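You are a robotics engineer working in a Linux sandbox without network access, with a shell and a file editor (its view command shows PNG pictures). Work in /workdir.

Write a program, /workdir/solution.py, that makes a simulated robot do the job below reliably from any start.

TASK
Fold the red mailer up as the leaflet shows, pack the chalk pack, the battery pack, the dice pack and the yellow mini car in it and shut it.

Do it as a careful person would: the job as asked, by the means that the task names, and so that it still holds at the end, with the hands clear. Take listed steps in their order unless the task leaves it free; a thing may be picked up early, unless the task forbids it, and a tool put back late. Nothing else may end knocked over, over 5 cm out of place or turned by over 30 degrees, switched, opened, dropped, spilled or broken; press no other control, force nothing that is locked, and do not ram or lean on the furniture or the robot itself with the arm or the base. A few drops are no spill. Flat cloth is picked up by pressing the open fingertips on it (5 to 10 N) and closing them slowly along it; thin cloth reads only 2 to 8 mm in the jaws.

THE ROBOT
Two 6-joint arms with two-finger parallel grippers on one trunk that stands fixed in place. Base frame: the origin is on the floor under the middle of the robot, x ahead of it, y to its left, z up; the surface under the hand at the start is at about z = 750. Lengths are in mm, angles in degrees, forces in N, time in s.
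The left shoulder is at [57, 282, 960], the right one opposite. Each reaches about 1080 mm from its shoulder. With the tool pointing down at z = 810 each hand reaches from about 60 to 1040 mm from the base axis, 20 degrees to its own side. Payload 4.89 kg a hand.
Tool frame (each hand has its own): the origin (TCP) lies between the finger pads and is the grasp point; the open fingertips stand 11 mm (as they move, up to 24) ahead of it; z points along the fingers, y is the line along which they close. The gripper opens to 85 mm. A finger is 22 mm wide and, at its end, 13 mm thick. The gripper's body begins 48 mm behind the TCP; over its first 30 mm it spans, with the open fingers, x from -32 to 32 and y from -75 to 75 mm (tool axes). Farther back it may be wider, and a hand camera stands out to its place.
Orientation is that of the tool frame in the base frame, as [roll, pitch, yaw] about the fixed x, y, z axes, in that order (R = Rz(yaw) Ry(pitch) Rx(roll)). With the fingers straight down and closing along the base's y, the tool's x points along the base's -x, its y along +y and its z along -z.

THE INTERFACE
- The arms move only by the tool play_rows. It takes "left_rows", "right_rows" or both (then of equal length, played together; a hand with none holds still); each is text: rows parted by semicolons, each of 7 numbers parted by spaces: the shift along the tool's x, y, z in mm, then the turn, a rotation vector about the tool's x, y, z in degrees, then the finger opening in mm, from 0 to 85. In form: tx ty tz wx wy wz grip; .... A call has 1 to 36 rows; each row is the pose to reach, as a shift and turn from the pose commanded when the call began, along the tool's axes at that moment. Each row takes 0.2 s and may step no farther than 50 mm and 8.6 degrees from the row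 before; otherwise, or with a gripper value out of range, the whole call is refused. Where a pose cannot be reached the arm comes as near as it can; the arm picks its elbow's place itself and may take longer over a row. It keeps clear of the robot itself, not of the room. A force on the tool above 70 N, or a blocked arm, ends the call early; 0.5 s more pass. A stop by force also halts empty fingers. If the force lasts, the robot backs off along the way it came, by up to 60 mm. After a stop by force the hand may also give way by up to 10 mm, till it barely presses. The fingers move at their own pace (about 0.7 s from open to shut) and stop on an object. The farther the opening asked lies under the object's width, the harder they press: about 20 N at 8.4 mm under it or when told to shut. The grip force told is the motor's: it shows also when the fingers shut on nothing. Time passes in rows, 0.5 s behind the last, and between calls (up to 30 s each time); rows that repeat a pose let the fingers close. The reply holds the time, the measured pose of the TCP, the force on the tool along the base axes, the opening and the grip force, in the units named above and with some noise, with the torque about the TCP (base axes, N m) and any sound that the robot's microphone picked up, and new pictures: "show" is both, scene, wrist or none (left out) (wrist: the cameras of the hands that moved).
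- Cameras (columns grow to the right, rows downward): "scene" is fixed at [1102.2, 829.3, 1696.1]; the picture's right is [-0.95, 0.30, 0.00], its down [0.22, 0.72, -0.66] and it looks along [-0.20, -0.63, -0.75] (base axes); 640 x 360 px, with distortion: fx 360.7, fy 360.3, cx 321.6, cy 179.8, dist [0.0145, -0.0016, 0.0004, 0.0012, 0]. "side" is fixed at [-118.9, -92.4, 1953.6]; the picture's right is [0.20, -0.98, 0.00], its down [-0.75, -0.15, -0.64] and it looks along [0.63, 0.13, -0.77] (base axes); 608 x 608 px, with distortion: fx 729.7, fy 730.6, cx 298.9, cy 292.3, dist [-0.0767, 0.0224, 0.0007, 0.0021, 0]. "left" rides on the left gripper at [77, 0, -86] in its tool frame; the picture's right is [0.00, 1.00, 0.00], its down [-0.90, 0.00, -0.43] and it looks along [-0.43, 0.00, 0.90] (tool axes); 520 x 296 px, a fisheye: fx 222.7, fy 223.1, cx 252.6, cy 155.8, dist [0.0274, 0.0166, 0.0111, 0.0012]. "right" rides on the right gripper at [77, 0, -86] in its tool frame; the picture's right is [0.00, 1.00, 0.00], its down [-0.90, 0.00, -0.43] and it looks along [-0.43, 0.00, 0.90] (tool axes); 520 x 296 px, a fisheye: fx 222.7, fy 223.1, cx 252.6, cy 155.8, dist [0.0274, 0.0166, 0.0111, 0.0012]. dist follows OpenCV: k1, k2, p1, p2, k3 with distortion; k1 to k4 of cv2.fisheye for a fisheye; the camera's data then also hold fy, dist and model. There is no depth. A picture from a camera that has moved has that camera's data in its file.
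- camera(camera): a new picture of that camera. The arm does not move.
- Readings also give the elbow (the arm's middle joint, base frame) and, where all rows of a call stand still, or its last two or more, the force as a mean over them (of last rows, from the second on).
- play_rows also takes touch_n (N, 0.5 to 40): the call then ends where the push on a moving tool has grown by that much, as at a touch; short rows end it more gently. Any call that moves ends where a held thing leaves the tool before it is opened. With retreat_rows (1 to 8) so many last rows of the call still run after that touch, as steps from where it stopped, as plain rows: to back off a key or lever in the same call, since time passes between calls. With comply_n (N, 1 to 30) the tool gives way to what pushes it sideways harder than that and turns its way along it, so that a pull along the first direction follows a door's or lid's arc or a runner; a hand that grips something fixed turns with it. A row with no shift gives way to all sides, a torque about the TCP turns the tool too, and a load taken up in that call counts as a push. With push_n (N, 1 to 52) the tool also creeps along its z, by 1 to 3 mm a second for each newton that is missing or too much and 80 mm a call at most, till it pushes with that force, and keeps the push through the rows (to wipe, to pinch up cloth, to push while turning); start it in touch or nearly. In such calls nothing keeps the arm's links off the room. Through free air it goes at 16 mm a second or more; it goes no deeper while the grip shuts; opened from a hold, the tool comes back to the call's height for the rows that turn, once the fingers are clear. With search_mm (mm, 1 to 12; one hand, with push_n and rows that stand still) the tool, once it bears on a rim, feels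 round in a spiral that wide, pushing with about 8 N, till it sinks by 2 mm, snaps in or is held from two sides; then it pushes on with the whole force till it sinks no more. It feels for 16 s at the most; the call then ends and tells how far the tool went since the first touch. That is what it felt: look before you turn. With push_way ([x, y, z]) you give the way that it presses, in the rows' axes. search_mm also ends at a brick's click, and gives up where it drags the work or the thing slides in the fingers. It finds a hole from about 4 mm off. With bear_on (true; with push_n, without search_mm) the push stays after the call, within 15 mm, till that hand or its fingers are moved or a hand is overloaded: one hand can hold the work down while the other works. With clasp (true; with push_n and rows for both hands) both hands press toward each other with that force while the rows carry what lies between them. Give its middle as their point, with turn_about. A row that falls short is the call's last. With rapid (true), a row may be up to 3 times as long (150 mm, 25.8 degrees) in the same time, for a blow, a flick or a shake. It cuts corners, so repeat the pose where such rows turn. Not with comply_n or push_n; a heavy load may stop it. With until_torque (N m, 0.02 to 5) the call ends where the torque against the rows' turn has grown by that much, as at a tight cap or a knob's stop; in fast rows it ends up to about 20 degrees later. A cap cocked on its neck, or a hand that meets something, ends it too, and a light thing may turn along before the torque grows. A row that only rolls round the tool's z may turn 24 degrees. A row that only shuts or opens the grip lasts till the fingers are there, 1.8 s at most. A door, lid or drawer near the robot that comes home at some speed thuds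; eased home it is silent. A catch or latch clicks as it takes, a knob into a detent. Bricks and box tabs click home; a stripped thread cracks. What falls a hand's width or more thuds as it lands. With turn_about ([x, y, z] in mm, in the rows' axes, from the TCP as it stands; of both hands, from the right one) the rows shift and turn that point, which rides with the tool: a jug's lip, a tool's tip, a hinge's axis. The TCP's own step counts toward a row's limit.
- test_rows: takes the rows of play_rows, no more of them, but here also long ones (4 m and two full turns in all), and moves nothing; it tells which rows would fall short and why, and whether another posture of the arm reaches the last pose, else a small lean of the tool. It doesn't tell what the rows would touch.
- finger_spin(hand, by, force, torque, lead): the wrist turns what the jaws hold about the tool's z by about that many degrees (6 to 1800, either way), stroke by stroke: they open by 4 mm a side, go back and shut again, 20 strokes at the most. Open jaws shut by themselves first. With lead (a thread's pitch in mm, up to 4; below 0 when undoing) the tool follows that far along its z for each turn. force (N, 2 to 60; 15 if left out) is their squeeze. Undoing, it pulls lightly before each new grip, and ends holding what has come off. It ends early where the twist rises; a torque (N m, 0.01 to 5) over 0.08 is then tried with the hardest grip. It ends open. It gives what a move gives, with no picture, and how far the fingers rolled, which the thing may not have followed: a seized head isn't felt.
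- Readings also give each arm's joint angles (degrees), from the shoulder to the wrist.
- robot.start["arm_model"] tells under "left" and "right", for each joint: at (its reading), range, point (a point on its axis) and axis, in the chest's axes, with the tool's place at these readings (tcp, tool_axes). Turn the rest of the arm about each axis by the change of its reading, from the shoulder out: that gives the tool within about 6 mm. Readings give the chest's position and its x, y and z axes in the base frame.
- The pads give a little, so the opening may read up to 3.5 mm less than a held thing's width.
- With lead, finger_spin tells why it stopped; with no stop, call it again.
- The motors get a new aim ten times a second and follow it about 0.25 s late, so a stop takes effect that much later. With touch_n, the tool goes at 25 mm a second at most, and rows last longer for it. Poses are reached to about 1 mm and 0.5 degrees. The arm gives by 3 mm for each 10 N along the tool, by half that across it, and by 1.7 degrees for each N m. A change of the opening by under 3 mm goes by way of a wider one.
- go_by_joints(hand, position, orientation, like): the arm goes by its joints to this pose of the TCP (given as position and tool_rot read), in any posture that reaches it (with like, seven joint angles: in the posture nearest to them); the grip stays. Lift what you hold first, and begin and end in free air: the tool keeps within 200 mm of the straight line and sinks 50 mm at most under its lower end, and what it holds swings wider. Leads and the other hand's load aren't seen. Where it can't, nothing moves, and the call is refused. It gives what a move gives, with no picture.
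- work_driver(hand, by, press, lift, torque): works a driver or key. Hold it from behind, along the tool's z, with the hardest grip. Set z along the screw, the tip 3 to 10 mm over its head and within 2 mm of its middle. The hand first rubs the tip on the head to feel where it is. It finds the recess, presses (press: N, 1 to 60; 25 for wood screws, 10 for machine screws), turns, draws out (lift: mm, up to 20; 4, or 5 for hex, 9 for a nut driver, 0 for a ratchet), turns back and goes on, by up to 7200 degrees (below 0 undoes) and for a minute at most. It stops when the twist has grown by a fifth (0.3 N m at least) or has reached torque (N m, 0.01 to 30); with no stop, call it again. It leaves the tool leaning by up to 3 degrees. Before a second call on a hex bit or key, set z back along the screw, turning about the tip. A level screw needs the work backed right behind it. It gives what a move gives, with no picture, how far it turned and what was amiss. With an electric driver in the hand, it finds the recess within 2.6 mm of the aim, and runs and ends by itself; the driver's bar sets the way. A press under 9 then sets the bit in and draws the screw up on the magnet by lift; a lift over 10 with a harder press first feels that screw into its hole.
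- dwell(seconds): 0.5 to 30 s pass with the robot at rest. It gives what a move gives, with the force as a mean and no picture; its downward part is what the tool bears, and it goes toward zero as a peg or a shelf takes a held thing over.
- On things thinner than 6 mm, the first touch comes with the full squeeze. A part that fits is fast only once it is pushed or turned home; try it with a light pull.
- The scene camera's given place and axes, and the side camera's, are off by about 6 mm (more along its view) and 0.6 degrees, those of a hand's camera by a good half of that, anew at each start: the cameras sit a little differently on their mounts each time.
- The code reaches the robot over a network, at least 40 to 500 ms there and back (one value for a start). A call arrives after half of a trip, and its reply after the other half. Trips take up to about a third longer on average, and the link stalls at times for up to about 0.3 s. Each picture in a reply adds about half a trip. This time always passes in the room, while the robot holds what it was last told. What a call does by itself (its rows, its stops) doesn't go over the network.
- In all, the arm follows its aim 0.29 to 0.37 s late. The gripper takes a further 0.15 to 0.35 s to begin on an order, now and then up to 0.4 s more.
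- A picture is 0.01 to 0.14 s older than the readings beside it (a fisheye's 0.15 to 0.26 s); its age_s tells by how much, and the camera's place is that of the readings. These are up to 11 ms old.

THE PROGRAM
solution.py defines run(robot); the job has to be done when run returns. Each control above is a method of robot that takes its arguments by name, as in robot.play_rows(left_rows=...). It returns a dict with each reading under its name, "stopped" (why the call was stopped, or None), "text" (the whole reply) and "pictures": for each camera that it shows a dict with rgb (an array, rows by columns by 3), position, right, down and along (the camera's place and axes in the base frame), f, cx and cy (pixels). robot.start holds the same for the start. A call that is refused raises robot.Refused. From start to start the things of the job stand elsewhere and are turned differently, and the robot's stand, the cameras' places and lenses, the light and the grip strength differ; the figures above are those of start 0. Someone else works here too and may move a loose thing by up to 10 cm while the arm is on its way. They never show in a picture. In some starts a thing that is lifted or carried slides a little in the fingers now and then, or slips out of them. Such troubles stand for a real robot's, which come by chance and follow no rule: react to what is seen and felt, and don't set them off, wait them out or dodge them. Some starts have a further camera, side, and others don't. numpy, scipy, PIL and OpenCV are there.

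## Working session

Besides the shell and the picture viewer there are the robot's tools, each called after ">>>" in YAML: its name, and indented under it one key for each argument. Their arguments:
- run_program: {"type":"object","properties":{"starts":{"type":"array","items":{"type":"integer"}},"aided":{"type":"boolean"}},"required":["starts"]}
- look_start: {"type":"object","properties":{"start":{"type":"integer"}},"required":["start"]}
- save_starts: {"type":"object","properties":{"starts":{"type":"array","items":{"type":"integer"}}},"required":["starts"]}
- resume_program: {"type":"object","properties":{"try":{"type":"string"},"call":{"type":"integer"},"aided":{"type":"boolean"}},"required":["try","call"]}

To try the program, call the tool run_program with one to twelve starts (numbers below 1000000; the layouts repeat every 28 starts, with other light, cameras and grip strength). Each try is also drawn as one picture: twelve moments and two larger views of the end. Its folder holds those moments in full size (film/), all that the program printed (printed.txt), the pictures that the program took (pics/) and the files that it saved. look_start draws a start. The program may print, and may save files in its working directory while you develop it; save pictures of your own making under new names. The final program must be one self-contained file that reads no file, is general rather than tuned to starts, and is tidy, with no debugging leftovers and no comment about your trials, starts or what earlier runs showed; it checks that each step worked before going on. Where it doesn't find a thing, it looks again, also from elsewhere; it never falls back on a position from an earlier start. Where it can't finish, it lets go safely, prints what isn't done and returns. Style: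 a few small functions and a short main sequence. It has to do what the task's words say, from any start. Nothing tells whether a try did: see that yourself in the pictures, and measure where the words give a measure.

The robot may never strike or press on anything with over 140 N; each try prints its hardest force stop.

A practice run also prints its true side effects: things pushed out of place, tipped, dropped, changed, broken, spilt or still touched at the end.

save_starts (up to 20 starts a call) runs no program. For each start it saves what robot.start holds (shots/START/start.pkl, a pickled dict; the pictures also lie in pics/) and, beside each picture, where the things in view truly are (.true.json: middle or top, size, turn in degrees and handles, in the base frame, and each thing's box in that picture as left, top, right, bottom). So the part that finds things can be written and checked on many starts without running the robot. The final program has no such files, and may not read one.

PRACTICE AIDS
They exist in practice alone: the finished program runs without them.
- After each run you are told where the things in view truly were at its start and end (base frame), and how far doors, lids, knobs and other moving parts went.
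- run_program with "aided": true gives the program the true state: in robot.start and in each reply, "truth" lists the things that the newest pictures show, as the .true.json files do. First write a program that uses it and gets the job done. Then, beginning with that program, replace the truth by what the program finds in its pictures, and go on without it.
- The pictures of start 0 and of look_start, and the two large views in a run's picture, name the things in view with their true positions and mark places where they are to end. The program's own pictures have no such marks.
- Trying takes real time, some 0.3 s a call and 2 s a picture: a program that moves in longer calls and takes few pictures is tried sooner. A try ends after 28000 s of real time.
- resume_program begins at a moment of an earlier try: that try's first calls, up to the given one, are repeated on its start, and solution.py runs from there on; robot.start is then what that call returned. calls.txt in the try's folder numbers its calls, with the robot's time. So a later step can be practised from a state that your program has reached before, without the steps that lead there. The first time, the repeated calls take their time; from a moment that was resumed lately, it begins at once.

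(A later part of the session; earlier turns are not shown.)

```bash
cd /workdir/src; cat 40_robot.py 60_plan.py
```

```text
# ---------------------------------------------------------------- moving the hands

class Rig:
    """The robot, its latest readings and what is known of the room and the mailer."""

    def __init__(self, robot):
        self.robot, self.readings, self.heard = robot, dict(robot.start), ""
        self.room, self.mailer, self.expected = None, Mailer(), {}
        self.mounts = {camera: np.zeros(6) for camera in CAMERAS}
        self.hands = {name: Hand(self, name) for name in HANDS}

    def call(self, control, **arguments):
        reply = getattr(self.robot, control)(**arguments)
        self.readings.update(reply)
        self.heard += " ".join(re.findall(r"heard:.*", reply["text"]))
        return reply


class Hand:
    """One hand.  Poses and directions are in the mailer's frame unless another is named."""

    def __init__(self, rig, name):
        self.rig, self.name = rig, name
        self.aim = self.measured().opened(min(self.opening, 85))

    def reading(self, what):
        return np.array(self.rig.readings[f"{self.name}_{what}"], float)

    @property
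    def opening(self):
        return float(self.reading("opening"))

    @property
    def here(self):
        return self.rig.mailer.frame.inverse() @ self.aim

    def measured(self):
        return Pose(self.reading("position"), Rotation.from_euler("xyz", self.reading("tool_rot"), True).as_matrix())

    def felt(self, direction):
        """The force on the tool along a direction."""
        return self.reading("wrist_force") @ self.rig.mailer.frame.R @ direction

    def take_stock(self):
        """Work out the commanded pose anew from the measured one and from how the arm gives under load."""
        pose = self.measured()
        load = pose.R.T @ self.reading("wrist_force")
        give = load * (.17, .17, .3) if norm(load) > 2.5 else np.zeros(3)
        self.aim = pose.shifted(-pose.R @ give).opened(self.aim.grip)

    def row_text(self, pose):
        step = self.aim.inverse() @ pose
        numbers = (*step.p, *Rotation.from_matrix(step.R).as_rotvec(degrees=True), np.clip(pose.grip, 0, 85))
        return " ".join(f"{number:.2f}" for number in numbers)

    def play(self, rows, **options):
        """Play rows in the base frame, in as many calls as it takes.  Tells whether a touch ended them."""
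        while rows:
            near = itertools.takewhile(lambda row: np.trace(self.aim.R.T @ row.R) > -.7, rows[:36])
            count = max(1, len(list(near)))
            text = "; ".join(map(self.row_text, rows[:count]))
            reply = self.rig.call("play_rows", **{f"{self.name}_rows": text}, **options)
            self.aim, stopped, short = rows[count - 1], reply["stopped"], "out of reach" in reply["text"]
            if stopped or short or "push_n" in options:
                self.take_stock()
            if stopped and "held thing left" in stopped:
                done = int(re.search(r"row (\d+)", stopped).group(1))
                rows = between([self.aim, rows[done - 1]]) + rows[done:]
            elif stopped and "touch_n" in options:
                return True
            elif stopped:
                raise Trouble(f"the {self.name} arm was stopped: {stopped}")
            else:
                self.require(not short or norm(self.aim.p - rows[count - 1].p) < 6, f"the {self.name} hand fell short")
                rows = rows[count:]
        return False

    def move(self, *poses, step=45, hold=0, frame=None, **options):
        frame = frame or self.rig.mailer.frame
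        rows = between([self.aim] + [frame @ pose for pose in poses], step)
        return self.play(rows + rows[-1:] * hold, **options)

    def arrive(self, *poses, frame=None):
        """Move through free air and make sure of where the hand has come to."""
        self.move(*poses, frame=frame)
        goal = self.aim
        self.take_stock()
        if norm(self.aim.p - goal.p) > 3.5:
            self.move(goal, frame=WORLD)
            self.take_stock()
        self.require(norm(self.aim.p - goal.p) < 7, f"the {self.name} hand fell short")

    def travel(self, pose, frame=None):
        """Go to a pose in free air by a way that is clear of everything."""
        goal = (frame or self.rig.mailer.frame) @ pose
        self.arrive(*clear_way(self.rig, self.name, goal, 200), frame=WORLD)

    def grip(self, opening, hold=2):
        self.move(self.here.opened(opening), hold=hold)

    def press(self, force, rows=6, aside=0.0, **options):
        way = [float(part) for part in self.aim.R.T @ -Z]
        self.play([self.aim.shifted(aside)] * rows, push_n=force, push_way=way, **options)

    def bear_down(self, force):
        """Press straight down, give way to any sideways strain, and go on pressing while the other hand works."""
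        self.press(force, 8, bear_on=True)
        self.press(force, 4, self.reading("wrist_force") * (.15, .15, 0), bear_on=True)

    def ease_off(self):
        self.move(self.measured().shifted(Z * 18).opened(self.aim.grip), frame=WORLD)
        self.take_stock()

    def wait(self, seconds):
        self.rig.call("dwell", seconds=seconds)

    def look(self, expected=(), tolerance=16):
        """Measure the mailer again, which has to lie about where it lay when the step was planned."""
        before = self.rig.mailer.place
        measure(self.rig, shoot(self.rig), dict(expected))
        self.require(apart(self.rig.mailer.place, before) < tolerance, "the mailer has moved")

    def back_out(self):
        """Let go, and draw the fingers out of whatever they were doing."""
        self.take_stock()
        if self.reading("grasp_force") > 3 and self.opening > 1:
            self.grip(min(85, self.opening + 16))
        low = 210 - (self.aim.p[2] - TABLE)
        if low > 0:
            self.move(self.aim.backed(min(low, 70)), self.aim.backed(min(low, 70)).shifted(Z * low / 2), frame=WORLD, step=15)

    def require(self, condition, complaint):
        if not condition:
            raise Trouble(complaint)


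class Rehearsal:
    """Stands in for a hand: notes the poses that a step asks for and has everything go well."""

    opening = 0.0

    def __init__(self):
        self.poses, self.footing = [], []

    @property
    def here(self):
        return self.poses[-1]

    def move(self, *poses, **options):
        self.poses += poses

    arrive = travel = move

    def press(self, force, rows=6):
        """Note the fingers that need the table under them.  Before the front wall the other finger will do."""
        self.footing += [tip for tip in self.here.apply(tool_balls(self.here.grip)[:2]) if tip[1] > -HALF_DEPTH]

    def felt(self, direction):
        return 20.0

    def nothing(self, *arguments, **options):
        pass

    grip = ease_off = wait = look = require = nothing


# ---------------------------------------------------------------- planning

Way = namedtuple("Way", "hand work pin")
PLENTY, LIFT = 40.0, 70.0


class NoRoom(Trouble):
    """There is no place for the mailer at which a step leaves the margin that was asked for."""


def standing(rig, name):
    return posture(name, [rig.hands[name].aim]).balls


def free_gaps(rig, name, poses):
    """The least gaps that an arm on a path leaves to its limits, the other arm, the room, the mailer and the table."""
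    arm = posture(name, poses)
    balls = arm.balls[0]
    card = rig.mailer.tree(rig.expected).query(rig.mailer.frame.inverse().apply(balls))[0]
    gaps = np.array([rig.room.gap(balls), card, balls[..., 2] - TABLE + 10]) - RADII
    return np.r_[arm.slack.min(), gap_between(arm.balls, standing(rig, OTHER[name])) - 10, gaps.min((1, 2))]


def arched_path(name, start, goal, bulges, the_long_way):
    """Poses from start to goal, with the tool rolling the short or the long way round.

    The wrist swings round the shoulder.  It bulges out at either end, by a radius, a bearing and a height.
    """
    def twist(R):
        rest = axes(R[:, 2], X).T @ R
        return atan(rest[1, 0], rest[0, 0])

    def polar(pose):
        x, y, z = pose.backed(WRIST_TO_TCP).p - SHOULDER[name]
        return vec(np.hypot(x, y), atan(y, x), z)

    roll, ends = wrap(twist(goal.R) - twist(start.R)), np.array([polar(start), polar(goal)])
    roll -= the_long_way * np.copysign(360, roll)
    count, poses = 6 + int(max(abs(roll) / 30, np.ptp(ends[:, 1]) / 15)), []
    for t, out in [(0, 0), *((t, 1) for t in np.linspace(0, 1, count)), (1, 0)]:
        R = axes((1 - t) * start.R[:, 2] + t * goal.R[:, 2], X) @ turn(Z, twist(start.R) + t * roll)
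        radius, bearing, height = (1 - t, t) @ (ends + out * bulges)
        wrist = Pose(SHOULDER[name] + radius * heading(bearing) + height * Z, R, start.grip + t * (goal.grip - start.grip))
        poses.append(wrist.backed(-WRIST_TO_TCP))
    return poses


def clear_way(rig, name, goal, detours=0):
    """The shortest of several arched paths to the goal, and of so many odd ones, that keeps clear of everything."""
    start, passable = rig.hands[name].aim, []
    wanted = np.minimum(free_gaps(rig, name, [start]), free_gaps(rig, name, [goal])).clip(max=25) - 4
    plain = sorted((vec(out, 0, up) for up in (0, 50, 110, 180, 260) for out in (0, -70, -160, 90)), key=norm)
    odd = np.random.default_rng(0).uniform((-200, -25, 0), (250, 25, 330), (detours, 2, 3))
    for bulges, the_long_way in itertools.product([*plain, *sorted(odd, key=np.linalg.norm)], (False, True)):
        path = arched_path(name, start, goal, bulges, the_long_way)
        gaps = free_gaps(rig, name, between(path, 30, 20))
        if (gaps >= wanted).all():
            return path
        if (gaps > wanted.clip(max=0) - 5).all():
            passable.append(((gaps - wanted).min(), path))
    if not passable:
        raise Trouble(f"no clear way for the {name} hand")
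    return max(passable, key=lambda pair: pair[0])[1]


def viewpoint(target, bearing, tilt, distance):
    """The tool pose whose camera looks at the target from this side, tilt and distance."""
    R = leaning(heading(bearing), tilt - 10, heading(bearing))
    eye = target + distance * (heading(bearing) * sin(tilt) + Z * cos(tilt))
    return Pose(eye - R @ (77, 0, -86), R, 85)


def go_to_first(rig, name, poses, suits=lambda pose: True):
    """Take the hand to the first of the poses that suits and that it can get to."""
    for pose in poses:
        if free_gaps(rig, name, [pose]).min() > 25 and suits(pose):
            try:
                path = clear_way(rig, name, pose)
            except Trouble:
                continue
            rig.hands[name].arrive(*path, frame=WORLD)
            return True
    return False


def watch(rig, name, suits=lambda pose: True):
    """Take the hand to its own side of the mailer, with its camera on it."""
    target = rig.mailer.frame.apply(vec(0, 30, 40))
    home = SHOULDER[name] - target
    outward = -1 if name == "left" else 1
    views = itertools.product((440, 540, 660), (10, -10, 30, -30, 55, -55, 80, -80), (42, 28, 55))
    return go_to_first(rig, name, (viewpoint(target, atan(home[1], home[0]) + outward * aside, tilt, distance)
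                                   for distance, aside, tilt in views), suits)


def parks(name):
    """Poses in which a hand is out of the way."""
    return [Pose(SHOULDER[name] + 380 * heading(bearing) + height * Z, axes(-Z, -heading(bearing)), 85)
            for height in (150, 330) for bearing in vec(0, 30, 60, 90) * (1 if name == "left" else -1)]


def make_room(rig, name, path):
    """Get the other hand out of the way of this one's path, given in the base frame, and if it can of its way there."""
    other, approach = OTHER[name], arched_path(name, rig.hands[name].aim, path[0], 0, False)
    for poses, gap in ((approach + path, 35), (path, 35), (path, 15), (path, 0)):
        def clear(pose, balls=posture(name, poses).balls, gap=gap):
            return gap_between(balls, posture(other, [pose]).balls)[0] > gap

        if clear(rig.hands[other].aim) or watch(rig, other, clear) or go_to_first(rig, other, parks(other), clear):
            return
    raise Trouble(f"the {other} hand cannot make room")


def rehearse(work, mailer):
    """The poses that tell whether a piece of work fits, and the points that need the table under them."""
    hand = Rehearsal()
    work(hand, mailer)
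    kept = hand.poses[:1]
    for pose in hand.poses:
        marks = np.array([(0, 0, -WRIST_TO_TCP), (80, 0, 0)])
        if min(norm(pose.apply(marks) - seen.apply(marks)).max() for seen in kept) > 15:
            kept.append(pose)
    return kept, np.array([0 * Z, *hand.footing])


def rate_ways(room, step, mailer, places):
    """The margin that each way of doing a step leaves, by way and place."""
    rehearsals = {work: rehearse(work, mailer) for work in {way.work for way in step.ways}}
    card = mailer.tree(step.result)

    def rate(some):
        arms, margins = {}, []

        def arm(name, path):
            if (name, id(path)) not in arms:
                held = posture(name, path, some)
                margin = np.minimum(room.margin(held), PLENTY)
                fits = margin > 0
                margin[fits] = np.minimum(margin[fits], gap_to_card(card, held.balls[fits], some[fits]))
                arms[name, id(path)] = held.balls, margin
            return arms[name, id(path)]

        for way in step.ways:
            path, footing = rehearsals[way.work]
            worker, margin = arm(way.hand, path)
            margin = np.minimum(margin, room.support(placed(footing, some)).min(-1))
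            if way.pin:
                holder, holder_margin = arm(OTHER[way.hand], way.pin)
                margin = np.minimum(margin, holder_margin)
                fits = margin > 0
                margin[fits] = np.minimum(margin[fits], gap_between(worker[fits], holder[fits, -1:]))
            if step.errands:
                margin = np.minimum(margin, gap_to_card(card, posture(way.hand, step.errands).balls, some, FOREARM_ON))
            margins.append(margin)
        return margins

    return in_batches(rate, places, 150)


def lies_clear(room, step, mailer, places):
    """How clear of everything the mailer lies before and after a step, by place."""
    return np.minimum(*(room.mailer_margin(shape, places) for shape in (mailer, mailer.bent(step.result))))


def ways_that_fit(rig, step, enough):
    """The ways in which a step can be done where the mailer lies, the roomiest first."""
    here = rig.mailer.place[None]
    if lies_clear(rig.room, step, rig.mailer, here)[0] < -5:
        return []
    margins = rate_ways(rig.room, step, rig.mailer, here)[:, 0]
    return [step.ways[i] for i in np.argsort(-margins, kind="stable") if margins[i] > enough]


def best_next_place(rig, steps, places, effort, enough):
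    """The index of the place at which the most of the coming steps fit well, for the least effort."""
    score, live, mailer, best = -effort / 150, np.flatnonzero(np.isfinite(effort)), rig.mailer, None
    for step in steps:
        live = live[lies_clear(rig.room, step, mailer, places[live]) > enough - 6]
        live = np.random.default_rng(0).permutation(live)[:4000]
        margins = np.atleast_2d(rate_ways(rig.room, step, mailer, places[live])).max(0)
        live, margins = live[margins > enough], margins[margins > enough]
        if not len(live):
            break
        score[live] += 5 + 6 * np.log(1.5 * margins / enough)
        best = max([*live, *([] if best is None else [best])], key=score.__getitem__)
        mailer = mailer.bent(step.result)
    if best is None:
        raise NoRoom("there is no room for it")
    return best


def grip_margin(rig, name, poses, places):
    """How far an arm in these poses stays from its limits, the room, the mailer and the other arm, by place."""
    def margin(some):
        arm = posture(name, poses, some)
        room = rig.room.margin(arm)
        fits = room > -20
        idle = np.max([gap_between(arm.balls[fits], balls[None, None]) for balls in parked], 0)
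        room[fits] = np.min([room[fits], gap_to_card(card, arm.balls[fits], some[fits]), idle], 0)
        return room

    card, parked = rig.mailer.tree(), posture(OTHER[name], parks(OTHER[name])[1::2]).balls[0]
    return in_batches(margin, places, 2000)


def move_graph(rig, places, grips, lift, enough):
    """The moves between the places of a lattice, in one layer for each grip and a first one for having let go.

    Mailer and arm have to keep a margin, unless they have less of it already.  Tight places cost more,
    and so do those over the board, where the mailer has to be lifted.
    """
    def where(mask, function):
        values = np.full(len(listed), -np.inf)
        values[mask] = function(listed[mask])
        return values

    listed, here = places.reshape(-1, 3), rig.mailer.place[None]
    near = (rig.room.support(at_height(listed[:, :2], TABLE)) > 40) & (abs(listed - here)[:, :2].max(1) < 390)
    clear = where(near, lambda some: rig.room.mailer_margin(rig.mailer, some))
    aloft = where(near, lambda some: rig.room.mailer_margin(rig.mailer, some, lift > 0))
    least = min(enough * .75 - 2, rig.room.mailer_margin(rig.mailer, here)[0] - 2)
    wanted = np.clip(max(grip_margin(rig, *grip, here)[0] for grip in grips) - 3, -15, 8 + enough)
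    node, links = np.arange(len(listed)).reshape(places.shape[:3]), []
    for layer, (name, (before, grip)) in enumerate(grips, 1):
        margin = where(aloft > least, lambda some: grip_margin(rig, name, [grip, grip.shifted(lift * Z)], some))
        held, offset = margin > wanted, layer * len(listed)
        toll = 1 + np.clip(5 - np.minimum(aloft, margin) / 5, 0, 20) ** 2 / 2 + 8 * (clear <= least)
        a = np.flatnonzero(where(held & (clear > least), lambda some: grip_margin(rig, name, [before], some)) > wanted)
        links.append((np.full(len(a), 250.0), a, a + offset))
        a = np.flatnonzero(held)
        for shift in ((1, 0, 0), (0, 1, 0), (0, 0, 1), (1, 1, 0), (1, -1, 0)):
            b = np.roll(node, shift, (0, 1, 2)).ravel()[a]
            links.append((20 * norm(vec(*shift)) * (toll[a] + toll[b])[held[b]] / 2, a[held[b]] + offset, b[held[b]] + offset))
    lengths, *ends = map(np.concatenate, zip(*links))
    return sparse.csr_matrix((lengths, ends), (len(listed) * (len(grips) + 1),) * 2)


def route(rig, steps, grips, flat, shunned, enough):
    """The legs, each a grip and a row of places, by which the mailer is best moved for the coming steps."""
    offsets, turns = np.arange(-400, 401, 10 if flat else 20), [0] if flat else np.arange(-180, 180, 10)
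    places = np.stack(np.meshgrid(offsets, offsets, turns, indexing="ij"), -1) + rig.mailer.place
    listed = places.reshape(-1, 3)
    start = apart(listed, rig.mailer.place).argmin()
    effort, before = sparse.csgraph.dijkstra(move_graph(rig, places, grips, 0 if flat else LIFT, enough), False, start, True)
    effort = effort[:len(listed)] + 900 * np.any([apart(listed, place) < 100 for place in shunned], 0)
    effort[start] = np.inf
    nodes = [best_next_place(rig, steps, listed, effort, enough + 4)]
    while nodes[0] != start:
        nodes.insert(0, before[nodes[0]])
    return [(grips[layer - 1], listed[[node % len(listed) for node in leg]])
            for layer, leg in itertools.groupby(nodes, lambda node: node // len(listed)) if layer]


def smoothed(track):
    """Closely spaced places along a track, which start and end gently."""
    track = np.c_[track[:, :2], np.unwrap(track[:, 2], period=360)]
    return ndimage.uniform_filter1d(np.repeat(track[[0, *range(len(track)), -1]], 4, 0), 8, 0, mode="nearest")[3:-2]
```

```bash
cd /workdir/src; cat 70_steps.py 65_looking.py
```

```text
# ---------------------------------------------------------------- folding
# A crease springs back by a good third, so each is bent well past square and held there for a while.

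def pin(x, y, bearing, lean, camera=None):
    """The poses over and on a spot of the base where the shut fingers hold it down."""
    toward = heading(bearing)
    spot = tips(vec(x, y, CARD + 5 + 7 * sin(lean)), leaning(toward, lean, toward if camera is None else camera))
    return [spot.shifted(Z * 130), spot]


def nip(hand, edge, out, radius, camera, slant=0):
    """Raise a flat edge a little: press a finger pad against it and lift by friction."""
    def beside(gap, height, lean=2.5):
        return outer_tip(edge + gap * out + height * Z, out, lean, camera, slant)

    def lifted(angle, squeeze):
        return touch.shifted(Z * (2 + radius * sin(angle)) - out * (squeeze + radius * (1 - cos(angle))))

    hand.travel(beside(8, 75))
    for gap, lean in ((7, 2.5), (5, 1.3), (6, 2.5), (4, 1)):
        hand.look()
        hand.arrive(beside(8, 14, lean))
        hand.move(beside(gap, 4.5, lean))
        hand.press(4)
        hand.move(*(hand.here.shifted(-out * gone) for gone in range(2, 24, 2)), touch_n=7)
        touch, squeeze = hand.here, 6.0
        for _ in range(3):
            hand.move(touch.shifted(-out * squeeze), step=1.6, hold=1)
            if hand.felt(out) > 13:
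                break
            squeeze += np.clip((15.5 - hand.felt(out)) / 2.2, 1, 4)
        hand.move(*(lifted(angle, squeeze) for angle in np.linspace(200 / radius, 36, 7)))
        caught = hand.felt(out) > 2
        hand.move(lifted(28, .8 * squeeze), lifted(20, .5 * squeeze), lifted(14, -15), lifted(14, -25), beside(15, 55))
        if caught:
            return
    raise Trouble("the edge slips off the finger")


def scoop(hand, edge, out, radius, camera, top, slant=0):
    """Get a finger under a raised edge and swing it up."""
    def at(angle, clear=0):
        height = radius * np.radians(angle)
        under = np.interp(height, (0, 5, 15, 30, 50), (3, 5, 8, 11, 13)) - clear
        point = edge - out * radius + Z * 3 + (out * cos(angle) + Z * sin(angle)) * (radius - under)
        return outer_tip(point, out, np.interp(height, (0, 15), (15, 30)), camera, slant)

    hand.look()
    hand.arrive(at(0, 12).shifted(Z * 45), at(0, 12).shifted(Z * 8))
    hand.move(at(0, 10), at(0), *(at(angle) for angle in np.linspace(250 / radius, top, 2 + top // 7)), hold=5)
    hand.move(*(at(angle) for angle in np.arange(top, .3 * top, -8)), at(.3 * top, 25), at(.3 * top, 35))
    hand.arrive(at(0, 25).shifted(Z * (radius * sin(top / 2) + 25)))


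def sweeper(x, out, camera):
    """Poses of the shut fingers behind the front or back wall, by angle and distance from its crease."""
    def at(angle, radius=46, lean=None, aside=0):
        lean = np.clip(42 - .6 * (angle - 80), 0, 42) if lean is None else lean
        point = (x + aside) * X + out * (HALF_DEPTH + radius * cos(angle)) + Z * radius * sin(angle)
        return tips(point + 11 * (out * cos(lean) - Z * sin(lean)), leaning(out, lean, camera))
    return at


def raise_front(hand, mailer, x, camera, slants):
    edge = vec(x, -HALF_DEPTH - WALL, 0)
    if mailer.angles["front wall"] < 9:
        nip(hand, edge, -Y, WALL, camera, slants[0])
    else:
        hand.travel(outer_tip(edge - 12 * Y + 75 * Z, -Y, 15, camera, slants[1]))
    scoop(hand, edge, -Y, WALL, camera, 95, slants[1])


def fold_back(hand, mailer, s, camera):
    """Lift the lid by a wing, go under it and sweep the back wall over."""
    at, wing = sweeper(67 * s, Y, camera), 50 * s
    if mailer.angles["back wall"] < 12:
        nip(hand, vec(117 * s, 211, 0), Y, 97, camera)
        scoop(hand, vec(117 * s, 212.5, 0), Y, 156, camera, 60)
    hand.travel(at(25, 205, 15, wing))
    hand.look({"back wall": 18, "lid": 10})
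    hand.require(mailer.angles["back wall"] > 8, "the lid is still flat")
    hand.arrive(at(8, 185, 15, wing))
    under_wing = ((8, 150, 15), (20, 143, 25), (35, 138, 30), (50, 136, 35), (65, 134, 40), (80, 132, 42))
    hand.move(*(at(*spot, wing) for spot in under_wing), at(82, 120, 42), at(85, 80, 42), at(88, 48, 38), step=20)
    hand.move(*(at(angle) for angle in (*range(100, 160, 10), 158, 164, 170)))
    hand.wait(20)
    hand.move(*(at(angle) for angle in range(160, 70, -10)), at(72), at(65, 100, 45), at(50, 150, 30))


def fold_front(hand, mailer, x, camera):
    at = sweeper(x, -Y, camera)
    hand.travel(at(40, 130))
    hand.look()
    hand.arrive(at(26, 90))
    hand.move(at(22, 50), *(at(angle) for angle in (*range(40, 164, 12), 164)))
    hand.wait(20)
    hand.move(*(at(angle) for angle in (145, 135, 120, 105, 90, 72)), at(60, 115))


def fold_ears(hand, mailer, s):
    """Sweep the two ears of one side in with the shut fingers."""
    R = turn(X, 10) @ leaning(s * X, 40, -Y)
    for end, name in ((-1, "front"), (1, "back")):
        def spot(x, y, z):
            return tips(vec(s * x, end * y, z), R)

        def at(angle):
            return spot(100 + 34 * cos(angle) + 13 * sin(angle), HALF_DEPTH - 34 * sin(angle) + 13 * cos(angle), 15)

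        if mailer.angles[f"{SIDE[s]} {name} ear"] > 70:
            continue
        hand.travel(spot(175, 112, 75))
        hand.look()
        hand.arrive(spot(150, 112, 35))
        hand.move(spot(137, 108, 15), spot(137, 75, 15), *(at(angle) for angle in range(45, 151, 15)), step=25)
        hand.wait(5)
        hand.move(*(at(angle) for angle in range(135, 59, -15)), spot(165, 25, 50), spot(180, 25, 90))


def roll_side(hand, mailer, s):
    """Stand the outer wall up, roll the inner wall over the ears and press its tabs home."""
    def at(x, z, lean=0, grip=0):
        return tips(vec(s * x, 0, z), leaning(s * X, lean, -Y), grip)

    def under_strip(angle, radius, lean):
        return at(116 + radius * cos(angle), radius * sin(angle) - 10, lean, 35)

    outer, top, inner = (f"{SIDE[s]} {part}" for part in ("outer wall", "wall top", "inner wall"))
    if mailer.angles[outer] < 32:
        nip(hand, 225.5 * s * X, s * X, 57, -Y)
        scoop(hand, 225.5 * s * X, s * X, 122, -Y, 108)
        hand.look({outer: 46, inner: 9})
        hand.require(mailer.angles[outer] > 32, "the side strip is still flat")
    if mailer.angles[top] + mailer.angles[inner] < 50:
        angle = np.clip(mailer.angles[outer], 42, 60) - 10
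        hand.travel(under_strip(angle + 5, 150, 20))
        hand.look()
        hand.move(under_strip(angle, 125, 28), under_strip(angle + 8, 108, 34), at(165, 75, 40, 35), at(125, 80, 45, 35), step=20)
        hand.move(at(100, 68, 42, 35), at(92, 55, 38, 35), step=8)
    else:
        behind_curl = at(95 + WALL * cos(mailer.angles[outer]), min(55, 8 + WALL * sin(mailer.angles[outer])), 42, 50)
        hand.travel(behind_curl.backed(60))
        hand.look()
        hand.move(behind_curl, at(92, 55, 38, 35), step=8)
    hand.move(at(90, 40, 20, 35), at(88, 22, 5, 36), at(88, 6, 0, 36), step=8)
    hand.move(*(at(105.5 - grip / 2, 6 + .15 * (36 - grip), 0, grip) for grip in range(33, 8, -3)), at(100, 10), hold=6)
    hand.press(14)
    hand.wait(4)
    hand.move(at(100, 8, 0, 22), hold=3)
    hand.arrive(at(100, 78, 0, 22))
    hand.grip(0, hold=3)
    hand.move(at(99, 66))
    hand.press(25, rows=9)
    hand.ease_off()
    hand.arrive(at(115, 115))


LID_STOP = 24.0


def lid_stop(s):
    """The poses of a hand that holds the base down while the lid lies against its body."""
    spot = tips(vec(-18 * s, -14, CARD + 8), leaning(Y, LID_STOP, -Y))
    ahead = tips(vec(-18 * s, -25, 130), leaning(Y, 0, -Y))
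    return [ahead, tips(vec(-18 * s, -25, 40), leaning(Y, 10, -Y)), spot]


def fold_wing(hand, mailer, s):
    """Push a wing round from behind, then squeeze it against the lid."""
    hinge, up, inside = mailer.lid_axes(LID_STOP + 1.5)
    R = axes(-s * X * sin(44) - up * cos(44), s * X)

    def at(out, ahead, grip=38, height=55):
        return tips(hinge + s * X * (WING_ROOT + out) + inside * (ahead - grip / 2) + up * height, R, grip)

    hand.travel(at(95, -25, height=80))
    hand.look()
    hand.arrive(at(60, -28))
    hand.move(at(34, -26), at(34, -12), at(35, 0), at(33, 12), at(25, 24), at(13, 28), at(0, 28), at(-27, 28), step=8)
    hand.move(at(-27, 11, 13), hold=4)
    hand.wait(14)
    hand.move(at(-27, 28), at(40, 28), step=8)
    hand.arrive(at(85, 28, height=85))


def fold_tuck(hand, mailer, x, camera):
    """Pinch the tuck flap and crease it, though not so far that it loses the spring that keeps the lid shut."""
    def at(angle, lean, distance=20, grip=0):
        hinge, up, inside = mailer.lid_axes(lean)
        along = up * cos(angle) + inside * sin(angle)
        return tips(hinge + up * LID + along * distance + x * X, axes(-along, camera), grip)

    hand.travel(at(mailer.angles["tuck flap"], mailer.lid_lean, 85, 40))
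    hand.look({name: mailer.angles[name] for name in ("lid", "tuck flap")})
    angle, lean = mailer.angles["tuck flap"], mailer.lid_lean
    hand.arrive(at(angle, lean, 66, 40))
    hand.move(at(angle, lean, 20, 40))
    hand.grip(0, hold=3)
    hand.move(*(at(angle + (110 - angle) * t, lean + (45 - lean) * min(1, 1.5 * t)) for t in np.linspace(0, 1, 16)))
    hand.wait(1)
    hand.move(*(at(110 - 45 * t, 45 - 12 * t) for t in np.linspace(0, 1, 8)))
    hand.grip(30, hold=3)
    hand.arrive(at(65, 33, 95, 30))


# ---------------------------------------------------------------- packing and shutting

BITE = 4.0


def grasp(rig, name, spot, span):
    """The better of the two grasps across a spot, with the fingertips on the table's level."""
    def merit(pose):
        arm = posture(name, [pose.shifted(Z * 40), pose.shifted(Z * 120)])
        card = gap_to_card(rig.mailer.tree(), arm.balls, rig.mailer.place[None], TOOL)
        return min(rig.room.margin(arm)[0], card[0], 15) + np.trace(pose.R.T @ rig.hands[name].aim.R)

    return max((tips(spot.p, axes(-Z, s * spot.R[:, 0]), min(span + 20, 85)) for s in BOTH), key=merit)


def hover(rig, name, good, onward):
    """Come down over a good till it is seen to lie right below.  Gives where it and the others lie."""
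    hand, spots = rig.hands[name], search(rig, name, good)
    for _ in range(5):
        above = grasp(rig, name, spots[good], good.size[1]).shifted(Z * 100)
        make_room(rig, name, [above.shifted(-Z * 100), *between([above, *onward], 80, 40)])
        hand.travel(above, WORLD)
        aimed, spots = spots[good], search(rig, name, good)
        if norm(spots[good].p - aimed.p) < 12 and norm(hand.aim.p - above.p) < 8:
            hand.arrive(grasp(rig, name, spots[good], good.size[1]).shifted(Z * 45), frame=WORLD)
            close_up = spot_good(*shoot(rig, [name]), rig.room, good)
            if close_up and norm(close_up.p - spots[good].p) < 9:
                return spots
            hand.arrive(above, frame=WORLD)
            spots = search(rig, name, good)
    raise Trouble(f"the {good.name} does not stay put")


def shift_for_room(room, spots, good):
    """By how much a good has to be moved on the board for the fingers to fit in between it and the others."""
    shifts = np.array([(x, y, 0) for x in range(-60, 61, 10) for y in range(-60, 61, 10)], float)
    body, fingers = (spots[good].apply(rim_of(rectangle(size), 8)[0]) + shifts[:, None]
                     for size in (good.size, (24, good.size[1] + 46)))
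    gaps = np.min([np.full(len(shifts), 8.0)] + [block(spot, other.size).distance(np.hstack([body, fingers]) + Z).min(-1)
                                                 for other, spot in spots.items() if other != good], 0)
    if gaps[norm(shifts).argmin()] > 0:
        return None
    overhang = block(on_table(*room.board), BOARD).distance(body).max(-1).clip(min=0)
    return shifts[np.argmax(gaps - overhang - norm(shifts) / 15)]


def take(rig, name, spot, span):
    """Feel for what a good lies on and take it across this span.  Gives the grasp."""
    hand, low = rig.hands[name], grasp(rig, name, spot, span)
    hand.arrive(low.shifted(Z * 45), frame=WORLD)
    hand.move(low.shifted(-Z * 3), touch_n=3, step=4, frame=WORLD)
    floor = hand.measured().p[2] - low.p[2]
    hand.require(floor < BOARD[2] + 5, "something is in the way of the fingers")
    held = tips(spot.p + Z * (floor + BITE), low.R, span)
    hand.move(held.opened(low.grip), held.opened(0), hold=5, frame=WORLD)
    hand.require(hand.opening > 12, "the fingers have missed")
    return held.opened(0)


def put_back(rig, name, held):
    """Set a good down where it was taken or, if the hand cannot get there, on whatever is below."""
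    hand, above = rig.hands[name], held.shifted(Z * 60)
    with contextlib.suppress(Trouble):
        make_room(rig, name, between([hand.aim, hand.aim.shifted(Z * 100), above], 80, 40))
        hand.move(hand.aim.shifted(Z * 60), frame=WORLD)
        hand.travel(above, WORLD)
    hand.move(hand.aim.shifted(Z * (held.p[2] - BOARD[2] - 5 - hand.aim.p[2])), touch_n=3, step=4, frame=WORLD)
    hand.grip(hand.opening + 14, hold=3)


def put_in(hand, mailer, good):
    """Set a good down in the mailer, then shove it to the left to make room for the next."""
    width = good.size[1]

    def at(x, height, grip=0, span=width):
        return tips(vec(x, 3, CARD + BITE + height), axes(-Z, -Y), span).opened(grip)

    hand.travel(at(good.set_down, 105))
    hand.look()
    hand.require(hand.opening > 12, f"the {good.name} has slipped out")
    hand.arrive(at(good.set_down, 80))
    hand.move(at(good.set_down, -2), touch_n=3, step=5)
    hand.require(hand.here.p[2] < at(0, 30).p[2], f"the {good.name} does not go in")
    hand.grip(max(width, hand.opening) + 6, hold=3)
    hand.move(hand.here.shifted(Z * 34), step=10)
    if good.shove_to is not None:
        start, end = good.set_down + width / 2 + 20, good.shove_to + width / 2 + 13
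        hand.grip(0, hold=3)
        hand.move(at(start, 34, span=0), at(start, 1, span=0), at(end, 1, span=0), at(end + 6, 1, span=0), step=8)
    hand.arrive(hand.here.shifted(Z * 110))


def wall_pin(s):
    """The poses of a hand that holds the mailer down by the top of a side wall, clear of the lid."""
    R, across = leaning(s * X, 48, -Y), s * X * cos(48) - Z * sin(48)
    return [tips(vec(s * x, -5, z) + across * 18, R, 36) for x, z in ((125, 130), (100.5, 85), (100.5, 65))]


def shut_lid(hand, mailer, x, camera):
    """Straddle lid and tuck flap: one fingertip brings the lid down, the other steers the flap behind the wall."""
    span, reach = 46.0, 36.0

    def at(gape, back, lean=0, grip=85):
        hinge, up, inside = mailer.bent({"back wall": 91}).lid_axes(gape - 90)
        across = -Y * cos(lean) - Z * sin(lean)
        corner = hinge + up * (LID + CARD / 2) + x * X - inside * CARD / 2
        point = corner - up * back
        point = point + across * min(0, (corner - point) @ across)
        return tips(point + across * grip / 2, leaning(-Y, lean, camera), grip)

    def steering(gape, tuck):
        back = np.sqrt(span ** 2 - (reach * sin(tuck)) ** 2) - reach * cos(tuck)
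        return at(gape, back, atan(reach * sin(tuck), back + reach * cos(tuck)) - gape, span), back

    gape = 90 + mailer.lid_lean
    if gape > 55:
        hand.travel(at(gape + 10, 10).shifted(Z * 70))
        hand.look({"lid": mailer.angles["lid"]})
        gape = 90 + mailer.lid_lean
        hand.arrive(at(gape + 10, 10))
        lowering = (at(g, np.interp(g, (35, 90), (16, 10))) for g in np.linspace(gape, 35, 16))
        hand.require(not hand.move(*lowering, touch_n=22), "something is in the way of the lid")
        hand.move(*(at(35, 16, grip=grip) for grip in np.linspace(85, span, 11)[1:]), hold=2)
    else:
        hand.travel(at(35, 16, grip=span).shifted(Z * 70))
        hand.look()
        hand.move(at(35, 16, grip=span), step=6)
    hand.snap()
    hand.move(*(steering(35, tuck)[0] for tuck in range(62, 115, 4)))
    hand.snap()
    hand.move(*(steering(g, 114)[0] for g in range(33, 24, -2)), steering(23, 112)[0], steering(22, 108)[0])
    hand.snap()
    back = steering(22, 108)[1]
    hand.move(*(at(21, back, lean, span + 24 - lean) for lean in (20, 16, 12, 8, 4, 0)))
    hand.snap()
    hand.move(*(at(g, back, grip=70) for g in range(18, -1, -3)))
    hand.press(10)
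    hand.require(hand.here.apply(Z * finger_length(70))[2] < WALL + 4, "the lid does not go down")
    hand.snap()
    hand.wait(10)
    hand.move(hand.here.shifted(Z * 15), step=3)
    hand.arrive(hand.here.shifted(Z * 90))

# ---------------------------------------------------------------- looking

def shoot(rig, cameras=CAMERAS):
    rig.call("dwell", seconds=.5)
    return [View(rig, camera, rig.call("camera", camera=camera)["pictures"][camera]) for camera in cameras]


def measure(rig, views, expected):
    """Bring the mailer's place and the expected creases up to date.  Tells how well the views bear them out."""
    known = rig.mailer
    seen, share = measure_mailer(views, [known.bent(expected), known][:1 + bool(expected)], list(expected))
    if share > .4:
        known.place = (known.place + seen.place) / 2 if apart(known.place, seen.place) < 4 else seen.place
        known.angles.update({name: seen.angles[name] for name in expected})
    return share


def survey(rig, expected=()):
    """Look at the mailer from both sides, from elsewhere if need be, and at the board."""
    used, rig.expected = [], dict(expected)
    for _ in range(4):
        for name in HANDS:
            watch(rig, name, lambda pose: all(norm(pose.p - place) > 100 for place in used))
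        views = shoot(rig)
        if measure(rig, views, rig.expected) > .55:
            rig.expected = {}
            board, score = best_place(in_all([*map(board_score, views)]), rig.room.board, (105, 105, 24), (15, 15, 8))
            rig.room.board = board if score > .5 else rig.room.board
            return
        used += [hand.aim.p for hand in rig.hands.values()]
    raise Trouble("the mailer cannot be made out")


def peer(rig, name, target, asides):
    """Take the hand to where its camera looks down on the target from close by."""
    home = atan(*(SHOULDER[name] - target)[1::-1])
    return go_to_first(rig, name, [viewpoint(target, home + aside, tilt, distance)
                                   for aside in asides for tilt in (15, 25) for distance in (330, 280)])


def overview(rig):
    """Find the blank and the room roughly; if the arms hide them, draw these back."""
    for _ in range(3):
        rig.room = None
        views = shoot(rig)
        try:
            rig.room = find_room(views, find_blank(views[0]))
            rig.mailer = Mailer(find_blank(views[0]))
            return
        except Trouble as trouble:
            complaint = trouble
        for name, hand in rig.hands.items():
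            hand.move(hand.aim.shifted((SHOULDER[name] + vec(330, 0, 150) - hand.aim.p) / 2), frame=WORLD)
    raise complaint


def get_bearings(rig):
    """Find everything, and learn from several pictures of the flat blank how the cameras sit on their mounts."""
    for wanted in (.88, .8, .7, .6):
        overview(rig)
        views = []
        for name in HANDS:
            watch(rig, name)
        for name in HANDS:
            for aside in (-80, 80):
                peer(rig, name, rig.mailer.frame.apply(vec(0, 60, 0)), (aside, .7 * aside, .4 * aside))
                views += shoot(rig, [name])
            watch(rig, name)
        views += shoot(rig, HANDS)
        rig.mailer.place = best_place(overlap(views, rig.mailer), rig.mailer.place, (60, 60, 8), (10, 10, 4))[0]
        views += shoot(rig, ["scene"])
        fit_outline(views, rig.mailer, dict.fromkeys(CREASES, .01), rig.mounts, (14, 10, 8, 5, 3, 3))
        if agreement(views, rig.mailer) > wanted:
            rig.room = find_room(views, rig.mailer.place)
            return
        for mount in rig.mounts.values():
            mount[:] = 0
    raise Trouble("the pictures of the blank do not agree")


def search(rig, name, good):
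    """Where a good lies, and any others in view.  The hand looks from where it stands, then all round board and mailer."""
    board, box = on_table(*rig.room.board).p, rig.mailer.frame.p
    around = [middle + 170 * heading(bearing) for middle in (board, box) for bearing in (0, 90, 180, 270)]
    for target in [None, board, box, (board + box) / 2, *around]:
        if target is None or peer(rig, name, target, (0, 40, -40, 80, -80)):
            view, = shoot(rig, [name])
            spots = {other: spot for other in GOODS if (spot := spot_good(view, rig.room, other))}
            if good in spots and norm(spots[good].p - view.pose.p) < 560:
                return spots
    raise Trouble(f"the {good.name} is not to be found")
```

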